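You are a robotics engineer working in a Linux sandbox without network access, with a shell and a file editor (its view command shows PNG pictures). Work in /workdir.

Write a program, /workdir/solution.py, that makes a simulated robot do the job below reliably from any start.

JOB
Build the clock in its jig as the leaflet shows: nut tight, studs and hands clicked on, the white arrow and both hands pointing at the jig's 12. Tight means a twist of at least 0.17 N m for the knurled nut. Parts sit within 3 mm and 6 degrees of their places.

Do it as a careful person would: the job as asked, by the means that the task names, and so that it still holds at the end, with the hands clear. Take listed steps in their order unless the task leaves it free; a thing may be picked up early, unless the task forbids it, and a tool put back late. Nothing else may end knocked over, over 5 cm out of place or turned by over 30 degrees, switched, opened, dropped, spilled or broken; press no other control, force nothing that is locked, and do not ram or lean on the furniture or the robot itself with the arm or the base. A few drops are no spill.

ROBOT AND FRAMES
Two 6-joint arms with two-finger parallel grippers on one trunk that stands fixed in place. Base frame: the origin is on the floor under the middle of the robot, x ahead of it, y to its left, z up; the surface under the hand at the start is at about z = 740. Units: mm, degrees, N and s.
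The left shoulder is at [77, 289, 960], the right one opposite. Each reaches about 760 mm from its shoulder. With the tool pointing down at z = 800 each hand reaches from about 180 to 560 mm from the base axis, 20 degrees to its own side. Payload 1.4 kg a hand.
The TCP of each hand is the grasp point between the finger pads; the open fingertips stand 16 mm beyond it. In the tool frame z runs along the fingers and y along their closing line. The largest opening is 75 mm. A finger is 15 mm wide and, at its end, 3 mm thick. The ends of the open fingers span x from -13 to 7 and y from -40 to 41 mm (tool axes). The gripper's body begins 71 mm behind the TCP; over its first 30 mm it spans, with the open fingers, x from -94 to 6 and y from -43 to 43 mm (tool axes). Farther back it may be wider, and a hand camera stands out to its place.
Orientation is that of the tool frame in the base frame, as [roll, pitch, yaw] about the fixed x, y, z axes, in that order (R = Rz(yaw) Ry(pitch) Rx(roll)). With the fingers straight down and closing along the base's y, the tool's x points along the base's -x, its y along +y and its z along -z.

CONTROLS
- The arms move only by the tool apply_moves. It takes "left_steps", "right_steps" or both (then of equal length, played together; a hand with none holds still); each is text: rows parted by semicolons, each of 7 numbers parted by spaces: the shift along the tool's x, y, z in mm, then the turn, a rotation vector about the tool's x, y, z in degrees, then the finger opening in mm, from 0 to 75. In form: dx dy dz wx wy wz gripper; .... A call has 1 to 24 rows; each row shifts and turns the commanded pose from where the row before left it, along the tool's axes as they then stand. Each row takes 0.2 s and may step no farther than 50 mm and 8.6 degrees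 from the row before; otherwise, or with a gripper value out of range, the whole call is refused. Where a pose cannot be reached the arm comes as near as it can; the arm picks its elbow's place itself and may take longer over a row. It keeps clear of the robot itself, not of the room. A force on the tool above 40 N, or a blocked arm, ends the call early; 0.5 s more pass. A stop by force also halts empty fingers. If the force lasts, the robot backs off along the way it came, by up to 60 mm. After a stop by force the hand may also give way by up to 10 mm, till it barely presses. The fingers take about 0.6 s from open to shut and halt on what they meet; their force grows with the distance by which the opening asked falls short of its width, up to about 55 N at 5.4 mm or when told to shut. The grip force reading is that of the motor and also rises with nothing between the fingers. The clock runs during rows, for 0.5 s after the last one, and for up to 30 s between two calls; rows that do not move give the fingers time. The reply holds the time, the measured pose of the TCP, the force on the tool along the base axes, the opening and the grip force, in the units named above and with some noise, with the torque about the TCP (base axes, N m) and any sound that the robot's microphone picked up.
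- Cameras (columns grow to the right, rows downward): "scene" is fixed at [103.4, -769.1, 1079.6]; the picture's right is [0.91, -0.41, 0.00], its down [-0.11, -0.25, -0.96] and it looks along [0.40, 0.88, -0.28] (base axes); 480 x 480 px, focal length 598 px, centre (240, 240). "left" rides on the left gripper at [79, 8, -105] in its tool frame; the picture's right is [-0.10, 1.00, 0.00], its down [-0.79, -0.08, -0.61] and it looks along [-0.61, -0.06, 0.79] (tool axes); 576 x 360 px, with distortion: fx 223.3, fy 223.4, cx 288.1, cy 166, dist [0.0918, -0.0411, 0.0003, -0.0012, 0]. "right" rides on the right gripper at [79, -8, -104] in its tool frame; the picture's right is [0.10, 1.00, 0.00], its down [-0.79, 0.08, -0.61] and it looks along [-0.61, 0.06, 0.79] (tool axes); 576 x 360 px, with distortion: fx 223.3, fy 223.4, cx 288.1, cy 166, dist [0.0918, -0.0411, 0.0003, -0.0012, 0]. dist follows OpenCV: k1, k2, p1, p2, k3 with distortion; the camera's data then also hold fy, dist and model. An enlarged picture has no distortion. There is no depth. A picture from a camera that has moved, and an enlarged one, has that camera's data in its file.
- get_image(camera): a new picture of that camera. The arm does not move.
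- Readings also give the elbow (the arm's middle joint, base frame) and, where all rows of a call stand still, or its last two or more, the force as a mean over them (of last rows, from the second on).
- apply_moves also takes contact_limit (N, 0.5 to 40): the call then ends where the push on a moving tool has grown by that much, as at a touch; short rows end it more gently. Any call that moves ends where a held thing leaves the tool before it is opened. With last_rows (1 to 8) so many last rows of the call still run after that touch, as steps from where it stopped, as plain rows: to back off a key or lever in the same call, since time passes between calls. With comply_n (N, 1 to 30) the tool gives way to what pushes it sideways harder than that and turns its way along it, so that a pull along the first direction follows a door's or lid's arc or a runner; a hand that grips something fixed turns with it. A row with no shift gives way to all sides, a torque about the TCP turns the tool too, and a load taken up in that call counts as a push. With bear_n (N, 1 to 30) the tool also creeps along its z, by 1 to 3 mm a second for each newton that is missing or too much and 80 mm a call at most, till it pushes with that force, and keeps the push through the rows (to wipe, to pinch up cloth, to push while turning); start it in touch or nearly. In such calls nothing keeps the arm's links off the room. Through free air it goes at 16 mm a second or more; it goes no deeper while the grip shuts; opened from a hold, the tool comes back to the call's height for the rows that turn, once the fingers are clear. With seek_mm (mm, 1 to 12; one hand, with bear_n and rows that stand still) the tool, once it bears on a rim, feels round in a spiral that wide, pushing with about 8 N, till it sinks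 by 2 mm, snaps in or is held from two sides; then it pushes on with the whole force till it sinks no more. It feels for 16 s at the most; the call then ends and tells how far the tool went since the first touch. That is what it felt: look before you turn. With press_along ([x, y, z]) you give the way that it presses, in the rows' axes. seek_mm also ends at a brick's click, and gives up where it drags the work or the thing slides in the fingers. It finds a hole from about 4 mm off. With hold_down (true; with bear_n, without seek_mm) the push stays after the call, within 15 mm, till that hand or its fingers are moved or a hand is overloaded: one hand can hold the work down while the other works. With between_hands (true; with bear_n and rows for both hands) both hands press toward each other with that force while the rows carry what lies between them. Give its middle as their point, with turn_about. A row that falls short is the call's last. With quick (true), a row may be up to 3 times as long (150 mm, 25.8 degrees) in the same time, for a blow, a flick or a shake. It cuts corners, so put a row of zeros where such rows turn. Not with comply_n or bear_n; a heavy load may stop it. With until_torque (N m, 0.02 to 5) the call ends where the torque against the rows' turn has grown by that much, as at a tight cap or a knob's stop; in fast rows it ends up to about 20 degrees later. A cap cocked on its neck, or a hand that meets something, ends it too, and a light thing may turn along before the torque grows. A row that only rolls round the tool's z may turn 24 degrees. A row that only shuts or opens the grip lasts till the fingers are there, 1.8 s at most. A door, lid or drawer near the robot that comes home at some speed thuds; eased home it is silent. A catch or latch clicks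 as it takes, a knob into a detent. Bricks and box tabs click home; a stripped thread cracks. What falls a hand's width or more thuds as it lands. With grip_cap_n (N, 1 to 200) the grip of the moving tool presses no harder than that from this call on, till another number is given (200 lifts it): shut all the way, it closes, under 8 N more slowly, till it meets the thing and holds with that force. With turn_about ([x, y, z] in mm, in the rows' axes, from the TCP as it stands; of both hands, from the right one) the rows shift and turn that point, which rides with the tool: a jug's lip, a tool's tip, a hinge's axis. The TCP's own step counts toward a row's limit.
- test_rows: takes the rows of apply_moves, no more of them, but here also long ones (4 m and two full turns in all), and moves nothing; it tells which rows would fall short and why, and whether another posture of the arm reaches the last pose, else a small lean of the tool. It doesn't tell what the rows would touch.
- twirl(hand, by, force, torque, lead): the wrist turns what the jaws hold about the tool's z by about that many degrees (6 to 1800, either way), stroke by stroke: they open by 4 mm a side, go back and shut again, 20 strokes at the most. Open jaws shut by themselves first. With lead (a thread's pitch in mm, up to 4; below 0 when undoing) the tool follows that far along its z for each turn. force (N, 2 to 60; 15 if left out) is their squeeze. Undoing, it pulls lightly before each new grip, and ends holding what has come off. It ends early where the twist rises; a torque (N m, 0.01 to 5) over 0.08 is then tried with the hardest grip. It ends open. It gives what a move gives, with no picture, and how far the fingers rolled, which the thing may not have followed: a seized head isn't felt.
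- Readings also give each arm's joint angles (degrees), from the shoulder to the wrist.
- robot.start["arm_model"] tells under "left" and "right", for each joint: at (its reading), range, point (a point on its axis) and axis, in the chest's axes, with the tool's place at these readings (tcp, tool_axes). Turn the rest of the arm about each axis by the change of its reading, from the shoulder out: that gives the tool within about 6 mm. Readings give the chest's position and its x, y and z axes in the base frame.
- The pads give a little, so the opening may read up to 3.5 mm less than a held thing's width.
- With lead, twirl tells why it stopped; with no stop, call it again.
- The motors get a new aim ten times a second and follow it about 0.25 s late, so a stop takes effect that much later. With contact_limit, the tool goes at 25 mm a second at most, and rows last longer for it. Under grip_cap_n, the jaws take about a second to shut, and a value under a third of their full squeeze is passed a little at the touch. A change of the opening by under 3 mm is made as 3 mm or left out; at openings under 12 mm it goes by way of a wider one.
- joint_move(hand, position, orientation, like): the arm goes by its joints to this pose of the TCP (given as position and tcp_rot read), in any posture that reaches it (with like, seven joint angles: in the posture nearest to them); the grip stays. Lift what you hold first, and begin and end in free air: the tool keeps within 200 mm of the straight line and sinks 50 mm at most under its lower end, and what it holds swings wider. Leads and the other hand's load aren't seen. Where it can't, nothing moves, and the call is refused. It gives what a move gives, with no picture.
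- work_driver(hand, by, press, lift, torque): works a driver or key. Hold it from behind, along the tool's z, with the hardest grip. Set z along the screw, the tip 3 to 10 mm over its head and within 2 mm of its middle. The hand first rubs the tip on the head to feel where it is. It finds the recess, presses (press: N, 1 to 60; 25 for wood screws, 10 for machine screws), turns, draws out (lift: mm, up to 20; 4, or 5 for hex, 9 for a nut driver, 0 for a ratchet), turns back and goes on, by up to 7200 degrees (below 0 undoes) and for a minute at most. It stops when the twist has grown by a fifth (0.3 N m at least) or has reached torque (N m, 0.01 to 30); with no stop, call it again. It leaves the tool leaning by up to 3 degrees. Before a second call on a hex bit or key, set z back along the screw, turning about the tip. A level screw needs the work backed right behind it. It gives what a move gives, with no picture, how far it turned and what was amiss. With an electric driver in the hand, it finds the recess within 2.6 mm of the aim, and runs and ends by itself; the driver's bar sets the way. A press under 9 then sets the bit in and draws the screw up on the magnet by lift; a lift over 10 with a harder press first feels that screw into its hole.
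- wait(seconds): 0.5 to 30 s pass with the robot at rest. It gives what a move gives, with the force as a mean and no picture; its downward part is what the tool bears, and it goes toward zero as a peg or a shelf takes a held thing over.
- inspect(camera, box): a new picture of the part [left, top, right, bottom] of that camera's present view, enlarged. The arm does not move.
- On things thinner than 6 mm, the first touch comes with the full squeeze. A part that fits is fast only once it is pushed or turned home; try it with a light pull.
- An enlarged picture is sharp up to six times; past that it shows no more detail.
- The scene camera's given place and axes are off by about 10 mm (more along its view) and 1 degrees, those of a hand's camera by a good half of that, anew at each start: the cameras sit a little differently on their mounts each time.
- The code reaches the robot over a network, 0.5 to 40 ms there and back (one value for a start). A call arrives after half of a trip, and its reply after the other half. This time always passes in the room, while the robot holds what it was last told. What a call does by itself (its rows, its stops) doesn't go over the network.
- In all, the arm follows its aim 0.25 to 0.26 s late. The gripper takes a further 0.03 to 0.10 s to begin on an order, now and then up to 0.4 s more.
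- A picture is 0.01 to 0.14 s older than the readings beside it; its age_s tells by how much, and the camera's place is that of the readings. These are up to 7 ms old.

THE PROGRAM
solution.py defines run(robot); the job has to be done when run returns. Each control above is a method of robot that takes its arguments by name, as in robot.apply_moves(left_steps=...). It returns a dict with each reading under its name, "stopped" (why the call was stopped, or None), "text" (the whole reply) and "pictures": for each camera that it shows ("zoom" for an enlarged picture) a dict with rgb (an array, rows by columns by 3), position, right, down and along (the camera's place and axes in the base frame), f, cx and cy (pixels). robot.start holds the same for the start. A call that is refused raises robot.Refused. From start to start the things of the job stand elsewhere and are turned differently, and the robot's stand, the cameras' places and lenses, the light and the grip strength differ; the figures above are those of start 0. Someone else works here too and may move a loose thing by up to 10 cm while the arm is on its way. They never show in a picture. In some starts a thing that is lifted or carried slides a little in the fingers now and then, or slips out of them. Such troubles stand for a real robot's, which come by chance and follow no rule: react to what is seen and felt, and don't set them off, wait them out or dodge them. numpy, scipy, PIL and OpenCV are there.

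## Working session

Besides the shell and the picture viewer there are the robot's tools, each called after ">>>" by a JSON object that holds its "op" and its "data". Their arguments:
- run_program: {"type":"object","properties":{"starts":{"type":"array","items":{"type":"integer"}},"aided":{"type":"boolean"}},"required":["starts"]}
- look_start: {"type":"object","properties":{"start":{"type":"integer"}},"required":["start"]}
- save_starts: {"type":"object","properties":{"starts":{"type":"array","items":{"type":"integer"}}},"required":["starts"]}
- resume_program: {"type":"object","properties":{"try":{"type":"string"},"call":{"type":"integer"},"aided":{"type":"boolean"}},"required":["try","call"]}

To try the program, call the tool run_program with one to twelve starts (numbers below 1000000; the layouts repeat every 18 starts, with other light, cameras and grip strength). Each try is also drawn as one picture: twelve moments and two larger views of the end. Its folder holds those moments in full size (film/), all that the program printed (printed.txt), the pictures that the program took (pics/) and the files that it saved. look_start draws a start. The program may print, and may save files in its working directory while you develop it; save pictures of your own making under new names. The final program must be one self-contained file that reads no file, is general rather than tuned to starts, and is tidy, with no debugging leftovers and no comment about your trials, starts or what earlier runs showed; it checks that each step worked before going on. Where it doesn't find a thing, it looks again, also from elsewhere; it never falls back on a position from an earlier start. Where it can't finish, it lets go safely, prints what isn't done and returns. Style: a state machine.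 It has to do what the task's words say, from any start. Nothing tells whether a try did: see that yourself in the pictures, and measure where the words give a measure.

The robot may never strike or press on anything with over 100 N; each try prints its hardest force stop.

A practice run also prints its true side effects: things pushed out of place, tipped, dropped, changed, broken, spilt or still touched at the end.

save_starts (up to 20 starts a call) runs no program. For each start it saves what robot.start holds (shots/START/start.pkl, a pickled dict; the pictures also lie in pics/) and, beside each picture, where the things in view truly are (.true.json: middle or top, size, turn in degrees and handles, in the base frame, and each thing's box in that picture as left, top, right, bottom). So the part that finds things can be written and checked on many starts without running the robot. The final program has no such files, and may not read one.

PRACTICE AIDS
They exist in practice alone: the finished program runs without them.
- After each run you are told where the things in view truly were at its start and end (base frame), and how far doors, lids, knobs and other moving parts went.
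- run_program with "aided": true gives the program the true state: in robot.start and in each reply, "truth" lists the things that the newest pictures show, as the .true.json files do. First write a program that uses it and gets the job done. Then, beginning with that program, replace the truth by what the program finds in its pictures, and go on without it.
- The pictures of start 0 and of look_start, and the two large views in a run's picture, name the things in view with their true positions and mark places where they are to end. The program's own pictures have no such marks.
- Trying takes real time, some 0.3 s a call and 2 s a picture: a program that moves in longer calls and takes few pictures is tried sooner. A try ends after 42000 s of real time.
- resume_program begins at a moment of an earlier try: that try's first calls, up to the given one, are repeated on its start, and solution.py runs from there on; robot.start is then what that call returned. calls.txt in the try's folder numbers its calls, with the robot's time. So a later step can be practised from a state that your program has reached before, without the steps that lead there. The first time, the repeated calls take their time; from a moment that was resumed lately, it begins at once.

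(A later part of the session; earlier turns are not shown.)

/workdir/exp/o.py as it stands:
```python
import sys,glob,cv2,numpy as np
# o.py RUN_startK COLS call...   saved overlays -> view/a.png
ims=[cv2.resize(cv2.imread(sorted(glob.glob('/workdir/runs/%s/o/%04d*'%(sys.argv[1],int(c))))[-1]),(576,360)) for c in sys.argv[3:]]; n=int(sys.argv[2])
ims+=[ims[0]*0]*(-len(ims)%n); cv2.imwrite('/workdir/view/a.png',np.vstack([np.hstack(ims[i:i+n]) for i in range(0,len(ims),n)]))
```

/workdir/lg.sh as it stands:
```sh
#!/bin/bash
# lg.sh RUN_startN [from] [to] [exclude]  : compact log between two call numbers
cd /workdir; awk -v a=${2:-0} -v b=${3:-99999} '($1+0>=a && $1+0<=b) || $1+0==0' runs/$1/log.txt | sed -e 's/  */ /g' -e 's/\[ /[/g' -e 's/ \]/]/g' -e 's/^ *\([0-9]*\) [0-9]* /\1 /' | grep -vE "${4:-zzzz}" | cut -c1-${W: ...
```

>>> {"op": "run_program", "data": {"starts": [90,91,92,93,94,95,96,97,98,99,100,101]}}

```text
start 90: the program ran to its end; ended at 3224 s after 1887 calls; force stops 0; side effects: none; picture: runs/073_start90/film.png
truly, at the start (base frame, mm): clock jig middle [518.0, 140.0, 764.0], turned -90.0 degrees; clock movement middle [444.0, -337.0, 772.0], turned 74.0 degrees; rubber gasket middle [413.0, -263.0, 759.0], turned -90.0 degrees; poured clock face middle [497.0, 480.0, 782.0], turned -72.0 degrees; brass washer middle [348.0, -262.0, 758.0], turned -90.0 degrees; knurled nut middle [593.0, -168.0, 754.0], turned 44.0 degrees; quarter stud middle [289.0, -68.0, 748.0], turned 93.0 degrees; hour stud middle [377.0, -119.0, 759.0], turned -90.0 degrees; hour stud middle [420.0, -163.0, 759.0], turned -90.0 degrees; quarter stud middle [273.0, -215.0, 748.0], turned -90.0 degrees; hour stud middle [405.0, 12.0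, 746.0], turned -23.0 degrees; hour stud middle [281.0, -110.0, 746.0], turned -115.0 degrees; quarter stud middle [376.0, -163.0, 759.0], turned -90.0 degrees; hour stud middle [457.0, -185.0, 755.0], turned -107.0 degrees; hour stud middle [398.0, -35.0, 748.0], turned 133.0 degrees; quarter stud middle [453.0, -126.0, 757.0], turned -123.0 degrees
truly, at the end (base frame, mm): clock jig middle [518.0, 140.0, 764.0], turned -90.0 degrees; clock movement middle [515.0, 141.0, 790.0], turned -90.0 degrees; rubber gasket middle [508.0, 141.0, 780.0], turned -29.0 degrees; poured clock face middle [508.0, 141.0, 785.0], turned -90.0 degrees; brass washer middle [507.0, 141.0, 789.0], turned -148.0 degrees; quarter stud middle [592.0, 140.0, 790.0], turned -115.0 degrees; hour stud middle [551.0, 213.0, 790.0], turned -38.0 degrees; hour stud middle [436.0, 183.0, 790.0], turned -62.0 degrees; quarter stud middle [424.0, 142.0, 790.0], turned -136.0 degrees; hour stud middle [581.0, 182.0, 790.0], turned 135.0 degrees; hour stud middle [467.0, 214.0, 790.0], turned -114.0 degrees; quarter stud middle [508.0, 57.0, 790.0], turned -61.0 degrees; hour stud middle [581.0, 98.0, 790.0], turned 110.0 degrees; quarter stud middle [509.0, 225.0, 790.0], turned -85.0 degrees; hour stud middle [435.0, 99.0, 790.0], turned -60.0 degrees; hour stud middle [466.0, 68.0, 790.0], turned -70.0 degrees

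start 91: the program ran to its end; ended at 2325 s after 1475 calls; force stops 0; side effects: none; picture: runs/073_start91/film.png
truly, at the start (base frame, mm): clock jig middle [468.0, 240.0, 764.0], turned -90.0 degrees; clock movement middle [483.0, -5.0, 777.0], turned 82.0 degrees; rubber gasket middle [339.0, -152.0, 759.0], turned -93.0 degrees; poured clock face middle [382.0, 567.0, 782.0], turned -63.0 degrees; brass washer middle [274.0, -149.0, 758.0], turned -93.0 degrees; knurled nut middle [494.0, -60.0, 754.0], turned -93.0 degrees; quarter stud middle [225.0, 30.0, 748.0], turned -152.0 degrees; hour stud middle [308.0, -7.0, 759.0], turned -93.0 degrees; hour stud middle [376.0, -73.0, 755.0], turned -114.0 degrees; quarter stud middle [260.0, -93.0, 759.0], turned -93.0 degrees; hour stud middle [406.0, 101.0, 746.0], turned 48.0 degrees; hour stud middle [264.0, -5.0, 759.0], turned -93.0 degrees; quarter stud middle [306.0, -51.0, 759.0], turned -93.0 degrees; hour stud middle [348.0, -97.0, 759.0], turned -93.0 degrees; hour stud middle [265.0, 214.0, 746.0], turned -177.0 degrees; quarter stud middle [386.0, -26.0, 757.0], turned -42.0 degrees
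truly, at the end (base frame, mm): clock jig middle [468.0, 240.0, 764.0], turned -90.0 degrees; clock movement middle [465.0, 241.0, 790.0], turned -90.0 degrees; rubber gasket middle [457.0, 241.0, 780.0], turned -65.0 degrees; poured clock face middle [458.0, 241.0, 785.0], turned -90.0 degrees; brass washer middle [458.0, 241.0, 789.0], turned 75.0 degrees; knurled nut middle [457.0, 241.0, 795.0], turned -78.0 degrees; quarter stud middle [374.0, 240.0, 790.0], turned -63.0 degrees; hour stud middle [416.0, 313.0, 790.0], turned -54.0 degrees; hour stud middle [531.0, 199.0, 790.0], turned -82.0 degrees; quarter stud middle [458.0, 157.0, 790.0], turned -32.0 degrees; hour stud middle [416.0, 168.0, 790.0], turned -158.0 degrees; hour stud middle [530.0, 283.0, 790.0], turned -26.0 degrees; quarter stud middle [542.0, 241.0, 790.0], turned -45.0 degrees; hour stud middle [385.0, 282.0, 790.0], turned -47.0 degrees; hour stud middle [385.0, 198.0, 790.0], turned -73.0 degrees; quarter stud middle [457.0, 325.0, 790.0], turned 5.0 degrees

start 92: the program ran to its end; ended at 3110 s after 1784 calls; force stops 1, the hardest at 124 N; side effects: none; picture: runs/073_start92/film.png
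truly, at the start (base frame, mm): clock jig middle [618.0, 190.0, 764.0], turned -90.0 degrees; clock movement middle [643.0, -68.0, 777.0], turned 95.0 degrees; rubber gasket middle [501.0, -222.0, 759.0], turned -89.0 degrees; poured clock face middle [565.0, 448.0, 782.0], turned -63.0 degrees; brass washer middle [436.0, -223.0, 758.0], turned -89.0 degrees; knurled nut middle [618.0, -127.0, 754.0], turned -92.0 degrees; quarter stud middle [384.0, 54.0, 748.0], turned 173.0 degrees; hour stud middle [460.0, -79.0, 759.0], turned -89.0 degrees; hour stud middle [541.0, -120.0, 755.0], turned -26.0 degrees; quarter stud middle [376.0, -180.0, 748.0], turned 94.0 degrees; hour stud middle [577.0, 54.0, 746.0], turned 90.0 degrees; hour stud middle [378.0, -85.0, 746.0], turned 168.0 degrees; quarter stud middle [461.0, -123.0, 759.0], turned -89.0 degrees; hour stud middle [506.0, -166.0, 759.0], turned -89.0 degrees; hour stud middle [532.0, 40.0, 746.0], turned 98.0 degrees; quarter stud middle [504.0, -78.0, 759.0], turned -89.0 degrees
truly, at the end (base frame, mm): clock jig middle [618.0, 190.0, 764.0], turned -90.0 degrees; clock movement middle [615.0, 191.0, 790.0], turned -90.0 degrees; rubber gasket middle [607.0, 191.0, 780.0], turned -34.0 degrees; poured clock face middle [607.0, 191.0, 785.0], turned -89.0 degrees; brass washer middle [607.0, 191.0, 789.0], turned -45.0 degrees; knurled nut middle [607.0, 191.0, 795.0], turned -47.0 degrees; quarter stud middle [523.0, 190.0, 790.0], turned -158.0 degrees; hour stud middle [565.0, 118.0, 790.0], turned -68.0 degrees; hour stud middle [649.0, 119.0, 790.0], turned -141.0 degrees; quarter stud middle [691.0, 192.0, 790.0], turned -127.0 degrees; hour stud middle [680.0, 150.0, 790.0], turned -135.0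 degrees; hour stud middle [564.0, 264.0, 790.0], turned 86.0 degrees; quarter stud middle [607.0, 107.0, 790.0], turned -60.0 degrees; hour stud middle [534.0, 149.0, 790.0], turned -55.0 degrees; hour stud middle [679.0, 234.0, 790.0], turned -75.0 degrees; quarter stud middle [606.0, 275.0, 790.0], turned -48.0 degrees

start 93: the program ran to its end; ended at 2760 s after 1666 calls; force stops 0; side effects: none; picture: runs/073_start93/film.png
truly, at the start (base frame, mm): clock jig middle [502.0, 118.0, 764.0], turned 83.0 degrees; clock movement middle [532.0, -77.0, 775.0], turned -104.0 degrees; rubber gasket middle [403.0, -310.0, 759.0], turned -90.0 degrees; poured clock face middle [452.0, 440.0, 782.0], turned -78.0 degrees; brass washer middle [338.0, -310.0, 758.0], turned -90.0 degrees; knurled nut middle [558.0, -238.0, 754.0], turned 44.0 degrees; quarter stud middle [267.0, -135.0, 748.0], turned 123.0 degrees; hour stud middle [365.0, -166.0, 759.0], turned -90.0 degrees; hour stud middle [462.0, -220.0, 755.0], turned 136.0 degrees; quarter stud middle [263.0, -262.0, 748.0], turned 178.0 degrees; hour stud middle [399.0, -19.0, 746.0], turned -95.0 degrees; hour stud middle [321.0, -166.0, 759.0], turned -90.0 degrees; quarter stud middle [365.0, -210.0, 759.0], turned -90.0 degrees; hour stud middle [438.0, -264.0, 755.0], turned 23.0 degrees; hour stud middle [330.0, 42.0, 746.0], turned -173.0 degrees; quarter stud middle [435.0, -161.0, 757.0], turned -175.0 degrees
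truly, at the end (base frame, mm): clock jig middle [502.0, 118.0, 764.0], turned 82.0 degrees; clock movement middle [504.0, 118.0, 790.0], turned 83.0 degrees; rubber gasket middle [511.0, 117.0, 780.0], turned -27.0 degrees; poured clock face middle [512.0, 117.0, 785.0], turned 84.0 degrees; brass washer middle [512.0, 117.0, 789.0], turned 131.0 degrees; quarter stud middle [521.0, 200.0, 790.0], turned 177.0 degrees; hour stud middle [463.0, 49.0, 790.0], turned -65.0 degrees; hour stud middle [547.0, 40.0, 790.0], turned -108.0 degrees; quarter stud middle [429.0, 125.0, 790.0], turned 163.0 degrees; hour stud middle [581.0, 68.0, 790.0], turned 130.0 degrees; hour stud middle [444.0, 166.0, 790.0], turned -43.0 degrees; quarter stud middle [504.0, 33.0, 790.0], turned -76.0 degrees; hour stud middle [589.0, 151.0, 790.0], turned -103.0 degrees; hour stud middle [478.0, 193.0, 790.0], turned 100.0 degrees; quarter stud middle [596.0, 108.0, 790.0], turned -140.0 degrees; hour stud middle [561.0, 185.0, 790.0], turned 128.0 degrees

start 94: the program ran to its end; ended at 2480 s after 1519 calls; force stops 0; side effects: none; picture: runs/073_start94/film.png
truly, at the start (base frame, mm): clock jig middle [416.0, 202.0, 764.0], turned 103.0 degrees; clock movement middle [423.0, -307.0, 768.0], turned 62.0 degrees; rubber gasket middle [353.0, -210.0, 759.0], turned -90.0 degrees; poured clock face middle [411.0, 512.0, 782.0], turned -64.0 degrees; brass washer middle [288.0, -210.0, 758.0], turned -90.0 degrees; knurled nut middle [471.0, -123.0, 754.0], turned 25.0 degrees; quarter stud middle [260.0, 39.0, 748.0], turned 84.0 degrees; hour stud middle [315.0, -66.0, 759.0], turned -90.0 degrees; hour stud middle [401.0, -136.0, 755.0], turned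 83.0 degrees; quarter stud middle [271.0, -154.0, 759.0], turned -90.0 degrees; hour stud middle [361.0, 41.0, 746.0], turned -86.0 degrees; hour stud middle [224.0, -24.0, 746.0], turned 43.0 degrees; quarter stud middle [315.0, -110.0, 759.0], turned -90.0 degrees; hour stud middle [359.0, -154.0, 759.0], turned -90.0 degrees; hour stud middle [314.0, 10.0, 755.0], turned 50.0 degrees; quarter stud middle [390.0, -82.0, 757.0], turned 50.0 degrees
truly, at the end (base frame, mm): clock jig middle [415.0, 200.0, 764.0], turned 103.0 degrees; clock movement middle [416.0, 201.0, 790.0], turned 103.0 degrees; rubber gasket middle [425.0, 202.0, 780.0], turned -53.0 degrees; poured clock face middle [424.0, 203.0, 785.0], turned 101.0 degrees; brass washer middle [425.0, 203.0, 789.0], turned -91.0 degrees; knurled nut middle [424.0, 203.0, 795.0], turned 3.0 degrees; quarter stud middle [441.0, 121.0, 790.0], turned 125.0 degrees; hour stud middle [504.0, 177.0, 790.0], turned -47.0 degrees; hour stud middle [369.0, 266.0, 790.0], turned 136.0 degrees; quarter stud middle [342.0, 187.0, 790.0], turned -40.0 degrees; hour stud middle [480.0, 140.0, 790.0], turned 148.0 degrees; hour stud middle [345.0, 230.0, 790.0], turned 70.0 degrees; quarter stud middle [507.0, 220.0, 790.0], turned -37.0 degrees; hour stud middle [361.0, 148.0, 790.0], turned -56.0 degrees; hour stud middle [487.0, 259.0, 790.0], turned 41.0 degrees; quarter stud middle [408.0, 286.0, 790.0], turned 90.0 degrees

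start 95: the program ran to its end; ended at 3792 s after 2421 calls; force stops 0; side effects: none; picture: runs/073_start95/film.png
truly, at the start (base frame, mm): clock jig middle [618.0, 190.0, 764.0], turned -90.0 degrees; clock movement middle [541.0, -349.0, 768.0], turned 165.0 degrees; rubber gasket middle [503.0, -210.0, 759.0], turned -90.0 degrees; poured clock face middle [544.0, 514.0, 782.0], turned -55.0 degrees; brass washer middle [438.0, -210.0, 758.0], turned -90.0 degrees; knurled nut middle [621.0, -121.0, 754.0], turned -31.0 degrees; quarter stud middle [370.0, -28.0, 748.0], turned -65.0 degrees; hour stud middle [465.0, -66.0, 759.0], turned -90.0 degrees; hour stud middle [544.0, -122.0, 755.0], turned -175.0 degrees; quarter stud middle [378.0, -169.0, 748.0], turned 176.0 degrees; hour stud middle [446.0, 108.0, 746.0], turned -171.0 degrees; hour stud middle [362.0, -67.0, 746.0], turned -92.0 degrees; quarter stud middle [465.0, -110.0, 759.0], turned -90.0 degrees; hour stud middle [509.0, -154.0, 759.0], turned -90.0 degrees; hour stud middle [482.0, 52.0, 746.0], turned -68.0 degrees; quarter stud middle [509.0, -66.0, 759.0], turned -90.0 degrees
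truly, at the end (base frame, mm): clock jig middle [625.0, 268.0, 764.0], turned -89.0 degrees; clock movement middle [622.0, 268.0, 790.0], turned -89.0 degrees; rubber gasket middle [614.0, 267.0, 780.0], turned -37.0 degrees; poured clock face middle [613.0, 268.0, 785.0], turned -89.0 degrees; brass washer middle [614.0, 268.0, 789.0], turned -80.0 degrees; knurled nut middle [614.0, 268.0, 795.0], turned 26.0 degrees; quarter stud middle [697.0, 269.0, 790.0], turned -44.0 degrees; hour stud middle [686.0, 311.0, 790.0], turned -178.0 degrees; quarter stud middle [615.0, 184.0, 790.0], turned 177.0 degrees; hour stud middle [657.0, 196.0, 790.0], turned 131.0 degrees; hour stud middle [687.0, 227.0, 790.0], turned 46.0 degrees; quarter stud middle [529.0, 267.0, 790.0], turned -49.0 degrees; hour stud middle [654.0, 342.0, 790.0], turned 2.0 degrees; quarter stud middle [612.0, 352.0, 790.0], turned -40.0 degrees; hour stud middle [570.0, 340.0, 790.0], turned 156.0 degrees; hour hand middle [636.0, 268.0, 805.0], turned -90.0 degrees

start 96: the program ran to its end; ended at 2216 s after 1371 calls; force stops 0; side effects: none; picture: runs/073_start96/film.png
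truly, at the start (base frame, mm): clock jig middle [544.0, 144.0, 764.0], turned -92.0 degrees; clock movement middle [594.0, -334.0, 768.0], turned 103.0 degrees; rubber gasket middle [415.0, -212.0, 759.0], turned -89.0 degrees; poured clock face middle [437.0, 550.0, 782.0], turned -55.0 degrees; brass washer middle [350.0, -213.0, 758.0], turned -89.0 degrees; knurled nut middle [515.0, -126.0, 754.0], turned 57.0 degrees; quarter stud middle [294.0, 81.0, 748.0], turned 30.0 degrees; hour stud middle [375.0, -69.0, 759.0], turned -89.0 degrees; hour stud middle [420.0, -112.0, 759.0], turned -89.0 degrees; quarter stud middle [333.0, -157.0, 759.0], turned -89.0 degrees; hour stud middle [468.0, -35.0, 755.0], turned 56.0 degrees; hour stud middle [276.0, -53.0, 746.0], turned 41.0 degrees; quarter stud middle [376.0, -113.0, 759.0], turned -89.0 degrees; hour stud middle [421.0, -156.0, 759.0], turned -89.0 degrees; hour stud middle [375.0, -25.0, 759.0], turned -89.0 degrees; quarter stud middle [419.0, -68.0, 759.0], turned -89.0 degrees
truly, at the end (base frame, mm): clock jig middle [544.0, 144.0, 764.0], turned -92.0 degrees; clock movement middle [541.0, 144.0, 790.0], turned -92.0 degrees; rubber gasket middle [534.0, 145.0, 780.0], turned -38.0 degrees; poured clock face middle [533.0, 145.0, 785.0], turned -92.0 degrees; brass washer middle [533.0, 145.0, 789.0], turned -53.0 degrees; knurled nut middle [533.0, 145.0, 795.0], turned 55.0 degrees; quarter stud middle [449.0, 148.0, 790.0], turned 48.0 degrees; hour stud middle [489.0, 73.0, 790.0], turned -66.0 degrees; hour stud middle [578.0, 216.0, 790.0], turned -45.0 degrees; quarter stud middle [530.0, 61.0, 790.0], turned -49.0 degrees; hour stud middle [604.0, 100.0, 790.0], turned -15.0 degrees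; hour stud middle [573.0, 70.0, 790.0], turned -102.0 degrees; quarter stud middle [536.0, 229.0, 790.0], turned -46.0 degrees; hour stud middle [459.0, 105.0, 790.0], turned -57.0 degrees; hour stud middle [494.0, 219.0, 790.0], turned -53.0 degrees; quarter stud middle [617.0, 142.0, 790.0], turned -53.0 degrees

start 97: the program ran to its end; ended at 2897 s after 2061 calls; force stops 1, the hardest at 113 N; side effects: ck stud on the floor; picture: runs/073_start97/film.png
truly, at the start (base frame, mm): clock jig middle [568.0, 190.0, 764.0], turned -90.0 degrees; clock movement middle [621.0, -38.0, 777.0], turned 65.0 degrees; rubber gasket middle [453.0, -210.0, 759.0], turned -90.0 degrees; poured clock face middle [545.0, 525.0, 782.0], turned -59.0 degrees; brass washer middle [388.0, -210.0, 758.0], turned -90.0 degrees; knurled nut middle [603.0, -110.0, 754.0], turned -90.0 degrees; quarter stud middle [350.0, 29.0, 748.0], turned -1.0 degrees; hour stud middle [415.0, -66.0, 759.0], turned -90.0 degrees; hour stud middle [459.0, -110.0, 759.0], turned -90.0 degrees; quarter stud middle [371.0, -154.0, 759.0], turned -90.0 degrees; hour stud middle [482.0, 61.0, 746.0], turned -86.0 degrees; hour stud middle [324.0, -65.0, 746.0], turned -111.0 degrees; quarter stud middle [415.0, -110.0, 759.0], turned -90.0 degrees; hour stud middle [459.0, -154.0, 759.0], turned -90.0 degrees; hour stud middle [365.0, 69.0, 746.0], turned 138.0 degrees; quarter stud middle [459.0, -66.0, 759.0], turned -90.0 degrees
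truly, at the end (base frame, mm): clock jig middle [568.0, 190.0, 764.0], turned -90.0 degrees; rubber gasket middle [559.0, 190.0, 780.0], turned 7.0 degrees; poured clock face middle [559.0, 191.0, 785.0], turned -89.0 degrees; brass washer middle [557.0, 190.0, 789.0], turned 123.0 degrees; knurled nut middle [558.0, 190.0, 795.0], turned -58.0 degrees; quarter stud middle [643.0, 192.0, 790.0], turned -55.0 degrees; hour stud middle [485.0, 231.0, 790.0], turned -52.0 degrees; hour stud middle [602.0, 119.0, 790.0], turned -156.0 degrees; quarter stud middle [560.0, 107.0, 790.0], turned -59.0 degrees; hour stud middle [515.0, 263.0, 790.0], turned 136.0 degrees; hour stud middle [487.0, 147.0, 790.0], turned 131.0 degrees; quarter stud middle [557.0, 275.0, 790.0], turned -40.0 degrees; hour stud middle [599.0, 264.0, 790.0], turned -64.0 degrees; hour stud middle [309.0, 315.0, 6.0], turned 170.0 degrees; quarter stud middle [475.0, 189.0, 790.0], turned -59.0 degrees; hour stud middle [632.0, 150.0, 790.0], turned 143.0 degrees

start 98: the program ran to its end; ended at 2060 s after 1304 calls; force stops 0; side effects: none; picture: runs/073_start98/film.png
truly, at the start (base frame, mm): clock jig middle [432.0, 262.0, 764.0], turned -8.0 degrees; clock movement middle [488.0, 43.0, 777.0], turned -161.0 degrees; rubber gasket middle [360.0, -147.0, 759.0], turned -91.0 degrees; poured clock face middle [429.0, 561.0, 782.0], turned -71.0 degrees; brass washer middle [295.0, -145.0, 758.0], turned -91.0 degrees; knurled nut middle [512.0, -50.0, 754.0], turned -91.0 degrees; quarter stud middle [255.0, 89.0, 748.0], turned -144.0 degrees; hour stud middle [325.0, -2.0, 759.0], turned -91.0 degrees; hour stud middle [368.0, -47.0, 759.0], turned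 -91.0 degrees; quarter stud middle [222.0, -91.0, 748.0], turned 146.0 degrees; hour stud middle [429.0, 94.0, 748.0], turned 95.0 degrees; hour stud middle [209.0, 41.0, 746.0], turned 78.0 degrees; quarter stud middle [324.0, -46.0, 759.0], turned -91.0 degrees; hour stud middle [383.0, -119.0, 755.0], turned -178.0 degrees; hour stud middle [325.0, 42.0, 759.0], turned -91.0 degrees; quarter stud middle [412.0, -31.0, 757.0], turned -42.0 degrees
truly, at the end (base frame, mm): clock jig middle [432.0, 262.0, 764.0], turned -8.0 degrees; clock movement middle [431.0, 260.0, 790.0], turned -8.0 degrees; rubber gasket middle [430.0, 253.0, 780.0], turned -58.0 degrees; poured clock face middle [431.0, 252.0, 785.0], turned -7.0 degrees; brass washer middle [430.0, 252.0, 789.0], turned 63.0 degrees; knurled nut middle [430.0, 252.0, 795.0], turned -77.0 degrees; quarter stud middle [420.0, 169.0, 790.0], turned -93.0 degrees; hour stud middle [463.0, 175.0, 790.0], turned -59.0 degrees; hour stud middle [364.0, 303.0, 790.0], turned -41.0 degrees; quarter stud middle [514.0, 241.0, 790.0], turned -132.0 degrees; hour stud middle [353.0, 220.0, 790.0], turned 134.0 degrees; hour stud middle [508.0, 284.0, 790.0], turned -54.0 degrees; quarter stud middle [441.0, 335.0, 790.0], turned -38.0 degrees; hour stud middle [497.0, 201.0, 790.0], turned -107.0 degrees; hour stud middle [482.0, 319.0, 790.0], turned -47.0 degrees; quarter stud middle [347.0, 263.0, 790.0], turned -12.0 degrees

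start 99: the program ran to its end; ended at 1632 s after 1877 calls; force stops 0; side effects: none; picture: runs/073_start99/film.png
truly, at the start (base frame, mm): clock jig middle [525.0, 245.0, 764.0], turned -54.0 degrees; clock movement middle [662.0, -6.0, 774.0], turned 99.0 degrees; rubber gasket middle [453.0, -160.0, 759.0], turned -90.0 degrees; poured clock face middle [515.0, 573.0, 782.0], turned -66.0 degrees; brass washer middle [388.0, -160.0, 758.0], turned -90.0 degrees; knurled nut middle [573.0, -56.0, 754.0], turned -42.0 degrees; quarter stud middle [322.0, 50.0, 748.0], turned 104.0 degrees; hour stud middle [415.0, -16.0, 759.0], turned -90.0 degrees; hour stud middle [504.0, -66.0, 755.0], turned 178.0 degrees; quarter stud middle [311.0, -87.0, 748.0], turned -147.0 degrees; hour stud middle [509.0, 75.0, 746.0], turned -61.0 degrees; hour stud middle [334.0, -1.0, 746.0], turned -148.0 degrees; quarter stud middle [415.0, -60.0, 759.0], turned -90.0 degrees; hour stud middle [459.0, -104.0, 759.0], turned -90.0 degrees; hour stud middle [430.0, 73.0, 746.0], turned -58.0 degrees; quarter stud middle [508.0, -24.0, 757.0], turned -134.0 degrees
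truly, at the end (base frame, mm): clock jig middle [525.0, 245.0, 764.0], turned -54.0 degrees; clock movement middle [524.0, 244.0, 790.0], turned -54.0 degrees; rubber gasket middle [518.0, 239.0, 780.0], turned -35.0 degrees; poured clock face middle [518.0, 239.0, 785.0], turned -53.0 degrees; brass washer middle [518.0, 239.0, 798.0], turned -55.0 degrees; knurled nut middle [573.0, -56.0, 754.0], turned -42.0 degrees; quarter stud middle [322.0, 50.0, 748.0], turned 104.0 degrees; hour stud middle [415.0, -16.0, 759.0], turned -90.0 degrees; hour stud middle [504.0, -68.0, 755.0], turned -97.0 degrees; quarter stud middle [311.0, -87.0, 748.0], turned -147.0 degrees; hour stud middle [334.0, -1.0, 746.0], turned -148.0 degrees; quarter stud middle [415.0, -60.0, 759.0], turned -90.0 degrees; hour stud middle [459.0, -104.0, 759.0], turned -90.0 degrees; quarter stud middle [508.0, -24.0, 757.0], turned -134.0 degrees; hour stud middle [371.0, -60.0, 759.0], turned -90.0 degrees; hour stud middle [415.0, -104.0, 759.0], turned -90.0 degrees

start 100: the program ran to its end; ended at 1105 s after 1334 calls; force stops 0; side effects: none; picture: runs/073_start100/film.png
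truly, at the start (base frame, mm): clock jig middle [573.0, 199.0, 764.0], turned 8.0 degrees; clock movement middle [656.0, -7.0, 775.0], turned 23.0 degrees; rubber gasket middle [453.0, -210.0, 759.0], turned -90.0 degrees; poured clock face middle [514.0, 531.0, 782.0], turned -61.0 degrees; brass washer middle [388.0, -210.0, 758.0], turned -90.0 degrees; knurled nut middle [603.0, -110.0, 754.0], turned -90.0 degrees; quarter stud middle [355.0, 72.0, 748.0], turned 134.0 degrees; hour stud middle [415.0, -66.0, 759.0], turned -90.0 degrees; hour stud middle [495.0, -121.0, 755.0], turned -103.0 degrees; quarter stud middle [371.0, -154.0, 759.0], turned -90.0 degrees; hour stud middle [412.0, 67.0, 746.0], turned -7.0 degrees; hour stud middle [318.0, -64.0, 746.0], turned -126.0 degrees; quarter stud middle [415.0, -110.0, 759.0], turned -90.0 degrees; hour stud middle [459.0, -154.0, 759.0], turned -90.0 degrees; hour stud middle [419.0, 7.0, 755.0], turned 90.0 degrees; quarter stud middle [486.0, -78.0, 757.0], turned -110.0 degrees
truly, at the end (base frame, mm): clock jig middle [573.0, 199.0, 764.0], turned 8.0 degrees; clock movement middle [719.0, 12.0, 757.0], turned -156.0 degrees; rubber gasket middle [453.0, -210.0, 759.0], turned -90.0 degrees; poured clock face middle [514.0, 531.0, 782.0], turned -61.0 degrees; brass washer middle [388.0, -210.0, 758.0], turned -90.0 degrees; knurled nut middle [603.0, -110.0, 754.0], turned -90.0 degrees; quarter stud middle [355.0, 72.0, 748.0], turned 134.0 degrees; hour stud middle [415.0, -66.0, 759.0], turned -90.0 degrees; hour stud middle [495.0, -121.0, 755.0], turned -103.0 degrees; quarter stud middle [371.0, -154.0, 759.0], turned -90.0 degrees; hour stud middle [412.0, 67.0, 746.0], turned -7.0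 degrees; hour stud middle [318.0, -64.0, 746.0], turned -126.0 degrees; quarter stud middle [415.0, -110.0, 759.0], turned -90.0 degrees; hour stud middle [459.0, -154.0, 759.0], turned -90.0 degrees; hour stud middle [419.0, 7.0, 755.0], turned 90.0 degrees; quarter stud middle [486.0, -78.0, 757.0], turned -110.0 degrees

start 101: the program ran to its end; ended at 2849 s after 1749 calls; force stops 0; side effects: none; picture: runs/073_start101/film.png
truly, at the start (base frame, mm): clock jig middle [418.0, 140.0, 764.0], turned -90.0 degrees; clock movement middle [440.0, -55.0, 777.0], turned -9.0 degrees; rubber gasket middle [313.0, -276.0, 759.0], turned -89.0 degrees; poured clock face middle [369.0, 503.0, 782.0], turned -93.0 degrees; brass washer middle [248.0, -278.0, 758.0], turned -89.0 degrees; knurled nut middle [415.0, -147.0, 754.0], turned -13.0 degrees; quarter stud middle [200.0, -62.0, 757.0], turned -65.0 degrees; hour stud middle [272.0, -133.0, 759.0], turned -89.0 degrees; hour stud middle [317.0, -176.0, 759.0], turned -89.0 degrees; quarter stud middle [193.0, -254.0, 748.0], turned 29.0 degrees; hour stud middle [290.0, -27.0, 746.0], turned 146.0 degrees; hour stud middle [192.0, 46.0, 746.0], turned 169.0 degrees; quarter stud middle [273.0, -177.0, 759.0], turned -89.0 degrees; hour stud middle [318.0, -220.0, 759.0], turned -89.0 degrees; hour stud middle [274.0, 19.0, 746.0], turned -139.0 degrees; quarter stud middle [316.0, -132.0, 759.0], turned -89.0 degrees
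truly, at the end (base frame, mm): clock jig middle [418.0, 140.0, 764.0], turned -90.0 degrees; clock movement middle [416.0, 139.0, 790.0], turned -90.0 degrees; rubber gasket middle [407.0, 140.0, 780.0], turned -28.0 degrees; poured clock face middle [408.0, 139.0, 785.0], turned -89.0 degrees; brass washer middle [408.0, 140.0, 789.0], turned -169.0 degrees; knurled nut middle [408.0, 139.0, 795.0], turned 7.0 degrees; quarter stud middle [324.0, 138.0, 790.0], turned -85.0 degrees; hour stud middle [449.0, 213.0, 790.0], turned -38.0 degrees; hour stud middle [336.0, 96.0, 790.0], turned -58.0 degrees; quarter stud middle [409.0, 55.0, 790.0], turned -38.0 degrees; hour stud middle [365.0, 211.0, 790.0], turned 48.0 degrees; hour stud middle [481.0, 98.0, 790.0], turned -109.0 degrees; quarter stud middle [492.0, 140.0, 790.0], turned -37.0 degrees; hour stud middle [367.0, 66.0, 790.0], turned -51.0 degrees; hour stud middle [334.0, 180.0, 790.0], turned 101.0 degrees; quarter stud middle [407.0, 223.0, 790.0], turned -47.0 degrees
```

```bash
cd /workdir && grep -E "PRINT|Traceback" runs/073_start*/log.txt | sed 's/runs.073_start//; s/.log.txt//' | cut -c1-210
```

```text
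100: 294   245 PRINT Trying again: the left arm was stopped: stopped in row 5 (left hand): the held thing left the tool; the commanded pose is now the measured one.
100: 417   373 PRINT MOVEMENT: no loose movement is to be seen.
100: 863   729 PRINT MOVEMENT: no loose movement is to be seen.
100:1326  1093 PRINT MOVEMENT: no loose movement is to be seen.
100:1334  1105 PRINT Not done: the movement is not in its nest; the gasket is not on the shaft; the face is not on the shaft; the arrow does not point at the jig's 12; the washer is not on the shaft; the nut is
101: 961  1511 PRINT Trying again: the hour stud has moved.
101:1052  1668 PRINT Trying again: the hour stud does not find its place on the tray.
101:1152  1841 PRINT Trying again: the hour stud does not find its place on the face.
101:1223  1956 PRINT Trying again: the hour stud does not find its place on the face.
101:1521  2519 PRINT Trying again: the right arm was stopped: stopped in row 9 (right hand): the held thing left the tool; the commanded pose is now the measured one.
101:1749  2849 PRINT The clock is built.
90: 514   675 PRINT Trying again: the left arm was stopped: stopped in row 6 (left hand): the held thing left the tool; the commanded pose is now the measured one.
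90: 557   751 PRINT Trying again: the nut has moved.
90: 965  1580 PRINT Trying again: the left arm was stopped: stopped in row 5 (left hand): the held thing left the tool; the commanded pose is now the measured one.
90:1887  3224 PRINT The clock is built.
91:1475  2325 PRINT The clock is built.
92:1400  2469 PRINT Trying again: the left arm was stopped: stopped in row 9 (left hand): the held thing left the tool; the commanded pose is now the measured one.
92:1525  2692 PRINT Trying again: the left arm was stopped: stopped in row 1 (left hand): the force on the tool passed its limit at 124 N (the readings are from after the stop); the commanded pose is now the me
92:1784  3110 PRINT The clock is built.
93:1087  1758 PRINT Trying again: the fingers missed the hour stud.
93:1666  2760 PRINT The clock is built.
94: 465   631 PRINT Trying again: the left arm was stopped: stopped in row 7 (left hand): the held thing left the tool; the commanded pose is now the measured one.
94:1519  2480 PRINT The clock is built.
95: 254   257 PRINT Trying again: the jig is not where it was.
95: 261   270 PRINT MOVEMENT: the jig is not where it was.
95:1795  2876 PRINT Trying again: the hour stud does not find its place on the tray.
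95:2021  3216 PRINT Trying again: the hour stud does not find its place on the tray.
95:2077  3300 PRINT HOUR_STUDS: no grasp brings the hour stud to its place.
95:2421  3792 PRINT The clock is built.
96:1105  1811 PRINT Trying again: the hour stud has moved.
96:1371  2216 PRINT The clock is built.
97:1103  1843 PRINT Trying again: the left arm was stopped: stopped in row 1 (left hand): the force on the tool passed its limit at 113 N (the readings are from after the stop); the commanded pose is now the me
97:1119  1869 PRINT HOUR_STUDS: the tray is not where it was.
97:1717  2654 PRINT HOUR_STUDS: no loose hour stud is to be seen.
97:2052  2883 PRINT HOUR_STUDS: no loose hour stud is to be seen.
97:2061  2897 PRINT Not done: not all hour studs are clicked on; the hour hand is not clicked on; the minute hand is not clicked on; the finished clock has not passed its check.
98:1304  2060 PRINT The clock is built.
99: 484   685 PRINT Trying again: the left arm was stopped: stopped in row 12 (left hand): the held thing left the tool; the commanded pose is now the measured one.
99: 736   887 PRINT WASHER: no loose washer is to be seen.
99:1367  1309 PRINT WASHER: no loose washer is to be seen.
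99:1869  1622 PRINT WASHER: no loose washer is to be seen.
99:1877  1632 PRINT Not done: the washer is not on the shaft; the nut is not on the thread; the nut is not tight; not all quarter studs are clicked on; not all hour studs are clicked on; the hour hand is not cl
```

```bash
cd /workdir && ./lg.sh 073_start92 1490 1535; echo ------; ./lg.sh 073_start97 1075 1121
```

```text
0 == checkpoint STATE SURVEY real 0 cpu 1
1490 opening 0 l [410.5 -36.6 776.8] F [-0.4 0.46 0.01] gap 10.4
1491 opening 0 l [410.7 -36.4 776.8] F [-0.63 0.99 0.16] gap 10.4
1495 reach l [-0.8 0.4 -2.4] F [0.2 -0.8 -0.5] gap 10.4
1496 see look HOUR_STUD 0.65/0.58 [683.9 225.9 802.7] yaw -180.0 lean 1.1
1496 held vs plan [-1.1 -0.1 0.4] [0. 0.9 0.1]
1497 see refit ? 0.81/0.44 [610.9 183.4 781.6] yaw -0.4 lean 0.2
1498 reach l [0.4 -0.3 -1.1] F [-0.5 0.4 -0.6] gap 10.4
1499 LOWER 5.6 l [-0.5 -0.1 4.] F [-5.8 -0.1 2.2] gap 10.4
1500 see look HOUR_STUD 0.68/0.48 [682.7 224.6 791.9] yaw 180.0 lean 2.1
1500 held vs plan [-0.7 -0. 0.] [0. 2.9 0.1]
1501 see refit ? 0.81/0.43 [610.5 184. 780.8] yaw -0.4 lean 0.1
1501 SEEN [-1.3 -0.3 5.2] 
1502 stir l [-0.2 -0.8 -3.5] F [2.7 0. 0.9] gap 10.4
1503 see look HOUR_STUD 0.73/0.40 [682.6 224. 788.7] yaw 179.9 lean 2.1
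1503 held vs plan [-0.4 0.1 -0.6] [0. 3. 0.1]
1504 see refit ? 0.83/0.41 [610.5 182.9 781.3] yaw -0.4 lean 0.0
1504 SEEN [-1.2 0.2 1.3] 
1504 FELT hour stud True
1505 settle press [0 0 -7] l [0.4 0.3 -1.3] F [-3.9 0.3 6.] gap 10.4
1506 settle press [0 0 -11] l [-0.5 -1. -2.8] F [-2.4 0.1 10.3] gap 10.4
1507 >> apply_moves heard: snap
1507 settle press [0 0 -15] l [-2.5 -0.5 -5.3] F [-5.6 1.1 15.7] gap 10.1
1510 opening 26 l [677.5 224.9 806.9] F [-2.64 0.37 -0.5] gap 26.3
1511 == checkpoint install hour stud real 2882 cpu 129
1511 plan hour stud [538.3 361.9 754.7] y149 l90 l@[538. 362. 755.] h-31 t5 > l@[440. 255. 746.] h90 t5 > l@[440. 255. 746.] h-90 t-35 > l@[683. 140. 788.] h30 t55 face
1514 recognise hour stud True 0.54/0.36/1.00 [536.7 363.2 754.7] y-30 l90.0
1514 plan hour stud [536.7 363.2 754.7] y149 l90 l@[537. 363. 755.] h-31 t5 > l@[440. 255. 746.] h90 t5 > l@[440. 255. 746.] h-90 t-35 > l@[683. 140. 788.] h30 t55 face
1514 LEG hour stud l90 l@[537. 363. 755.] h-31 t5 > l@[440. 255. 746.] h90 t5 
1515 opening 26 l [504.6 366.6 871.] F [0.04 -0.1 0.17] gap 26.6
1518 reach l [0.4 1.7 8.5] F [-1.2 0.7 3.9] gap 26.6
1519 see look HOUR_STUD 0.53/1.00 [536.2 361.2 755.6] yaw 12.3 lean 90.1
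1521 reach l [-0.6 4.7 22.9] F [-1.9 0.7 8.2] gap 26.6
1522 see look HOUR_STUD 0.53/1.00 [536.4 362.1 754.4] yaw -61.2 lean 90.1
1523 LOWER 32.0 l [532.4 368. 794.] F [-5.1 -0.9 15.9] gap 26.6
1524 >> apply_moves stopped in row 1 (left hand): the force on the tool passed its limit at 124 N (the readings are from after the stop); the commanded pose is now the me
1525 PRINT Trying again: the left arm was stopped: stopped in row 1 (left hand): the force on the tool passed its limit at 124 N (the readings are from after the stop); t
1527 opening 26 l [527.4 364.2 766.6] F [-1.35 -0.37 0.77] gap 26.6
1528 plan hour stud [536.4 362.1 754.4] y149 l90 l@[536. 362. 754.] h59 t25 > l@[455. 180. 746.] h-0 t25 > l@[455. 180. 746.] h90 t-35 > l@[683. 140. 788.] h30 t55 face
1531 recognise hour stud True 0.65/0.57/1.00 [535.8 364.5 754.4] y-32 l90.1
1531 plan hour stud [535.8 364.5 754.4] y148 l90 l@[536. 365. 754.] h58 t30 > l@[455. 180. 746.] h-0 t30 > l@[455. 180. 746.] h90 t-35 > l@[683. 140. 788.] h30 t55 face
1531 LEG hour stud l90 l@[536. 365. 754.] h58 t30 > l@[455. 180. 746.] h-0 t30 
1532 opening 26 l [510.9 335.2 868.4] F [0.55 -0.09 0.01] gap 27.0
1535 reach l [-2.7 0.4 -1.6] F [-0.9 -0.9 0.2] gap 27.0
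------
0 == checkpoint STATE SURVEY real 0 cpu 1
1075 see refit TRAY 0.82/0.47 [409.1 -82.2 740.2] yaw 0.1 lean 0.1
1075 SEEN [0.7 -0.4 8.1] 
1076 TOUCH [0. -0. 3.]
1077 reach l [-0.9 -0.3 0.3] F [-0.5 0.6 -0.8] gap 10.1
1078 see look HOUR_STUD 0.85/0.39 [365.1 -17.6 774.3] yaw 49.9 lean 10.4
1078 held vs plan [0.7 -0. 0.1] [0.1 -0.6 0.]
1079 see refit TRAY 0.84/0.47 [408.5 -83.8 741.6] yaw -0.1 lean 0.1
1081 reach l [0.9 0.4 0.4] F [-0.3 1.5 0.4] gap 10.1
1082 LOWER 1.5 l [-0.5 1.3 -0.] F [-1.1 1.7 2.2] gap 10.1
1083 see look HOUR_STUD 0.74/0.39 [364.9 -15.8 761.3] yaw 50.0 lean 9.8
1083 held vs plan [0.7 -0.1 0.2] [0.1 -0.7 0.1]
1084 see refit TRAY 0.83/0.43 [408.7 -82.9 740.7] yaw -0.0 lean 0.2
1084 SEEN [-0.4 0.5 0.8] 
1084 FELT hour stud True
1086 opening 26 l [359.9 -23.1 781.4] F [-0.98 1.79 -0.05] gap 26.2
1087 plan hour stud [364.9 -16.7 762.4] y50 l0 l@[365. -17. 762.] h-38 t10 > l@[506. 267. 788.] h1 t10 face
1091 recognise hour stud False 0.62/0.35/1.00 [365.7 -10.3 757.8] y163 l25.0
1094 recognise hour stud True 0.61/0.36/1.00 [362.4 -12.2 756.9] y1 l0.0
1094 plan hour stud [362.4 -12.2 756.9] y1 l0 l@[362. -12. 757.] h-39 t10 > l@[506. 267. 788.] h1 t10 face
1094 LEG hour stud l0 l@[362. -12. 757.] h-39 t10 > l@[506. 267. 788.] h1 t10 face
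1095 opening 26 l [345. -37.5 860.2] F [0.04 0.05 0.06] gap 26.2
1098 reach l [-1.4 -0.4 -0.7] F [-1.5 0.5 -0.4] gap 26.2
1099 see look HOUR_STUD 0.52/0.98 [362.4 -9.2 756.7] yaw 0.6 lean 0.1
1100 reach l [0. -0.1 0.1] F [1.2 -1.2 0.2] gap 26.2
1101 see look HOUR_STUD 0.44/0.93 [364. -8.9 757.] yaw 0.6 lean 0.1
1102 >> apply_moves heard: thud, thud, thud | stopped in row 1 (left hand): the force on the tool passed its limit at 113 N (the readings are from after the stop); the co
1103 >> joint_move heard: thud
1103 PRINT Trying again: the left arm was stopped: stopped in row 1 (left hand): the force on the tool passed its limit at 113 N (the readings are from after the stop); t
1105 opening 26 l [324.4 79.7 797.2] F [0.19 -0.28 0.01] gap 26.9
1106 plan hour stud [364. -8.9 757.] y1 l0 l@[364. -9. 757.] h-89 t10 > l@[506. 267. 788.] h1 t10 face
1109 recognise hour stud False 0.02/0.04/1.00 [364. -9. 757.] y1 l0.0
1112 recognise hour stud False 0.03/0.05/1.00 [371.6 -0.1 762.1] y-120 l50.0
1118 see refit TRAY 0.11/0.73 [400.1 -95.9 739.9] yaw -0.3 lean 0.1
1119 see refit TRAY 0.11/0.72 [396. -92.6 739.4] yaw 0.3 lean 0.1
1119 PRINT HOUR_STUDS: the tray is not where it was.
1121 opening 75 r [437.4 -130.4 950.8] F [-1.4 -0.76 -0.68] gap 74.9
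```

```bash
cd /workdir && ./lg.sh 073_start97 1040 1076 ; python3 exp/o.py 073_start97 3 1074 1078 1083 1091 1094 1101
```

```text
0 == checkpoint STATE SURVEY real 0 cpu 1
1040 see refit ? 0.81/0.57 [549.4 195.7 782.5] yaw 1.4 lean 0.1
1040 SEEN [-0.5 0.7 3.1] 
1041 stir l [0.3 0.6 -3.] F [-1.6 -0.2 -0.2] gap 10.5
1042 see look HOUR_STUD 0.63/0.40 [478.4 151.6 788.5] yaw 151.2 lean 1.4
1042 held vs plan [-0. -0.1 1.9] [0.1 -0.1 0.1]
1043 see refit ? 0.81/0.55 [549.5 195.5 783.] yaw 1.1 lean 0.2
1043 SEEN [-0.4 0.8 -0.2] 
1043 FELT hour stud True
1044 settle press [0 0 -7] l [0.3 0.6 -1.4] F [0.7 0.4 4.4] gap 10.5
1045 settle press [0 0 -11] l [-0.1 0.3 -2.5] F [-4. 0.6 9.] gap 10.5
1046 >> apply_moves heard: snap
1046 settle press [0 0 -15] l [-0.2 1. -4.1] F [-2.2 0.4 10.8] gap 10.5
1049 opening 26 l [479.3 151.7 808.8] F [-1.89 0.56 -0.1] gap 26.2
1050 == checkpoint install hour stud real 2009 cpu 85
1050 plan hour stud [358.9 71.4 746.8] y140 l90 l@[359. 71. 747.] h-40 t45 > l@[365. -19. 757.] h-130 t-35 tray > l@[365. -19. 757.] h-40 t10 tray > l@[506. 267. 788.] h1
1053 recognise hour stud True 0.73/0.65/1.00 [358.9 71.4 746.7] y-42 l90.1
1053 plan hour stud [358.9 71.4 746.7] y139 l90 l@[359. 71. 747.] h-41 t45 > l@[365. -19. 757.] h-130 t-35 tray > l@[365. -19. 757.] h-40 t10 tray > l@[506. 267. 788.] h1
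1053 LEG hour stud l90 l@[359. 71. 747.] h-41 t45 > l@[365. -19. 757.] h-130 t-35 tray
1054 opening 26 l [355.5 68.7 869.8] F [-0.03 0.04 -0.14] gap 25.9
1057 reach l [-0.4 0.2 0.3] F [0. -0.1 0.5] gap 25.9
1058 see look HOUR_STUD 0.67/1.00 [359.5 71.9 747.7] yaw -38.0 lean 90.1
1059 reach l [-0.6 1.2 -0.2] F [0.3 0. -0.4] gap 25.9
1060 see look HOUR_STUD 0.69/1.00 [358.6 70.8 747.9] yaw 9.9 lean 90.1
1061 LOWER 2.7 l [346.7 82.8 757.9] F [-2.6 1.7 7.2] gap 25.9
1062 opening 0 l [347.9 83.3 758.2] F [-1.48 1.84 5.27] gap 10.5
1063 opening 0 l [347.8 83. 758.2] F [-0.39 0.92 3.78] gap 10.1
1068 reach l [-0. 1.1 -2.1] F [-0.7 2.3 0.1] gap 10.1
1069 see look HOUR_STUD 0.82/0.39 [365.9 -16.1 772.1] yaw 50.0 lean 9.9
1069 held vs plan [0.6 -0. 0.4] [-0. 0. 0.]
1070 see refit TRAY 0.83/0.47 [409.3 -82.8 741.8] yaw 0.1 lean 0.2
1072 reach l [0.4 0.2 -0.2] F [1.2 -1.9 0.1] gap 10.1
1073 LOWER 8.3 l [0.5 0.1 6.8] F [-2.6 3.9 4.7] gap 10.1
1074 see look HOUR_STUD 0.78/0.39 [370.2 -21.8 765.3] yaw 49.7 lean 10.2
1074 held vs plan [0.6 -0.1 0.2] [0. -0.7 0.1]
1075 see refit TRAY 0.82/0.47 [409.1 -82.2 740.2] yaw 0.1 lean 0.1
1075 SEEN [0.7 -0.4 8.1] 
1076 TOUCH [0. -0. 3.]
```

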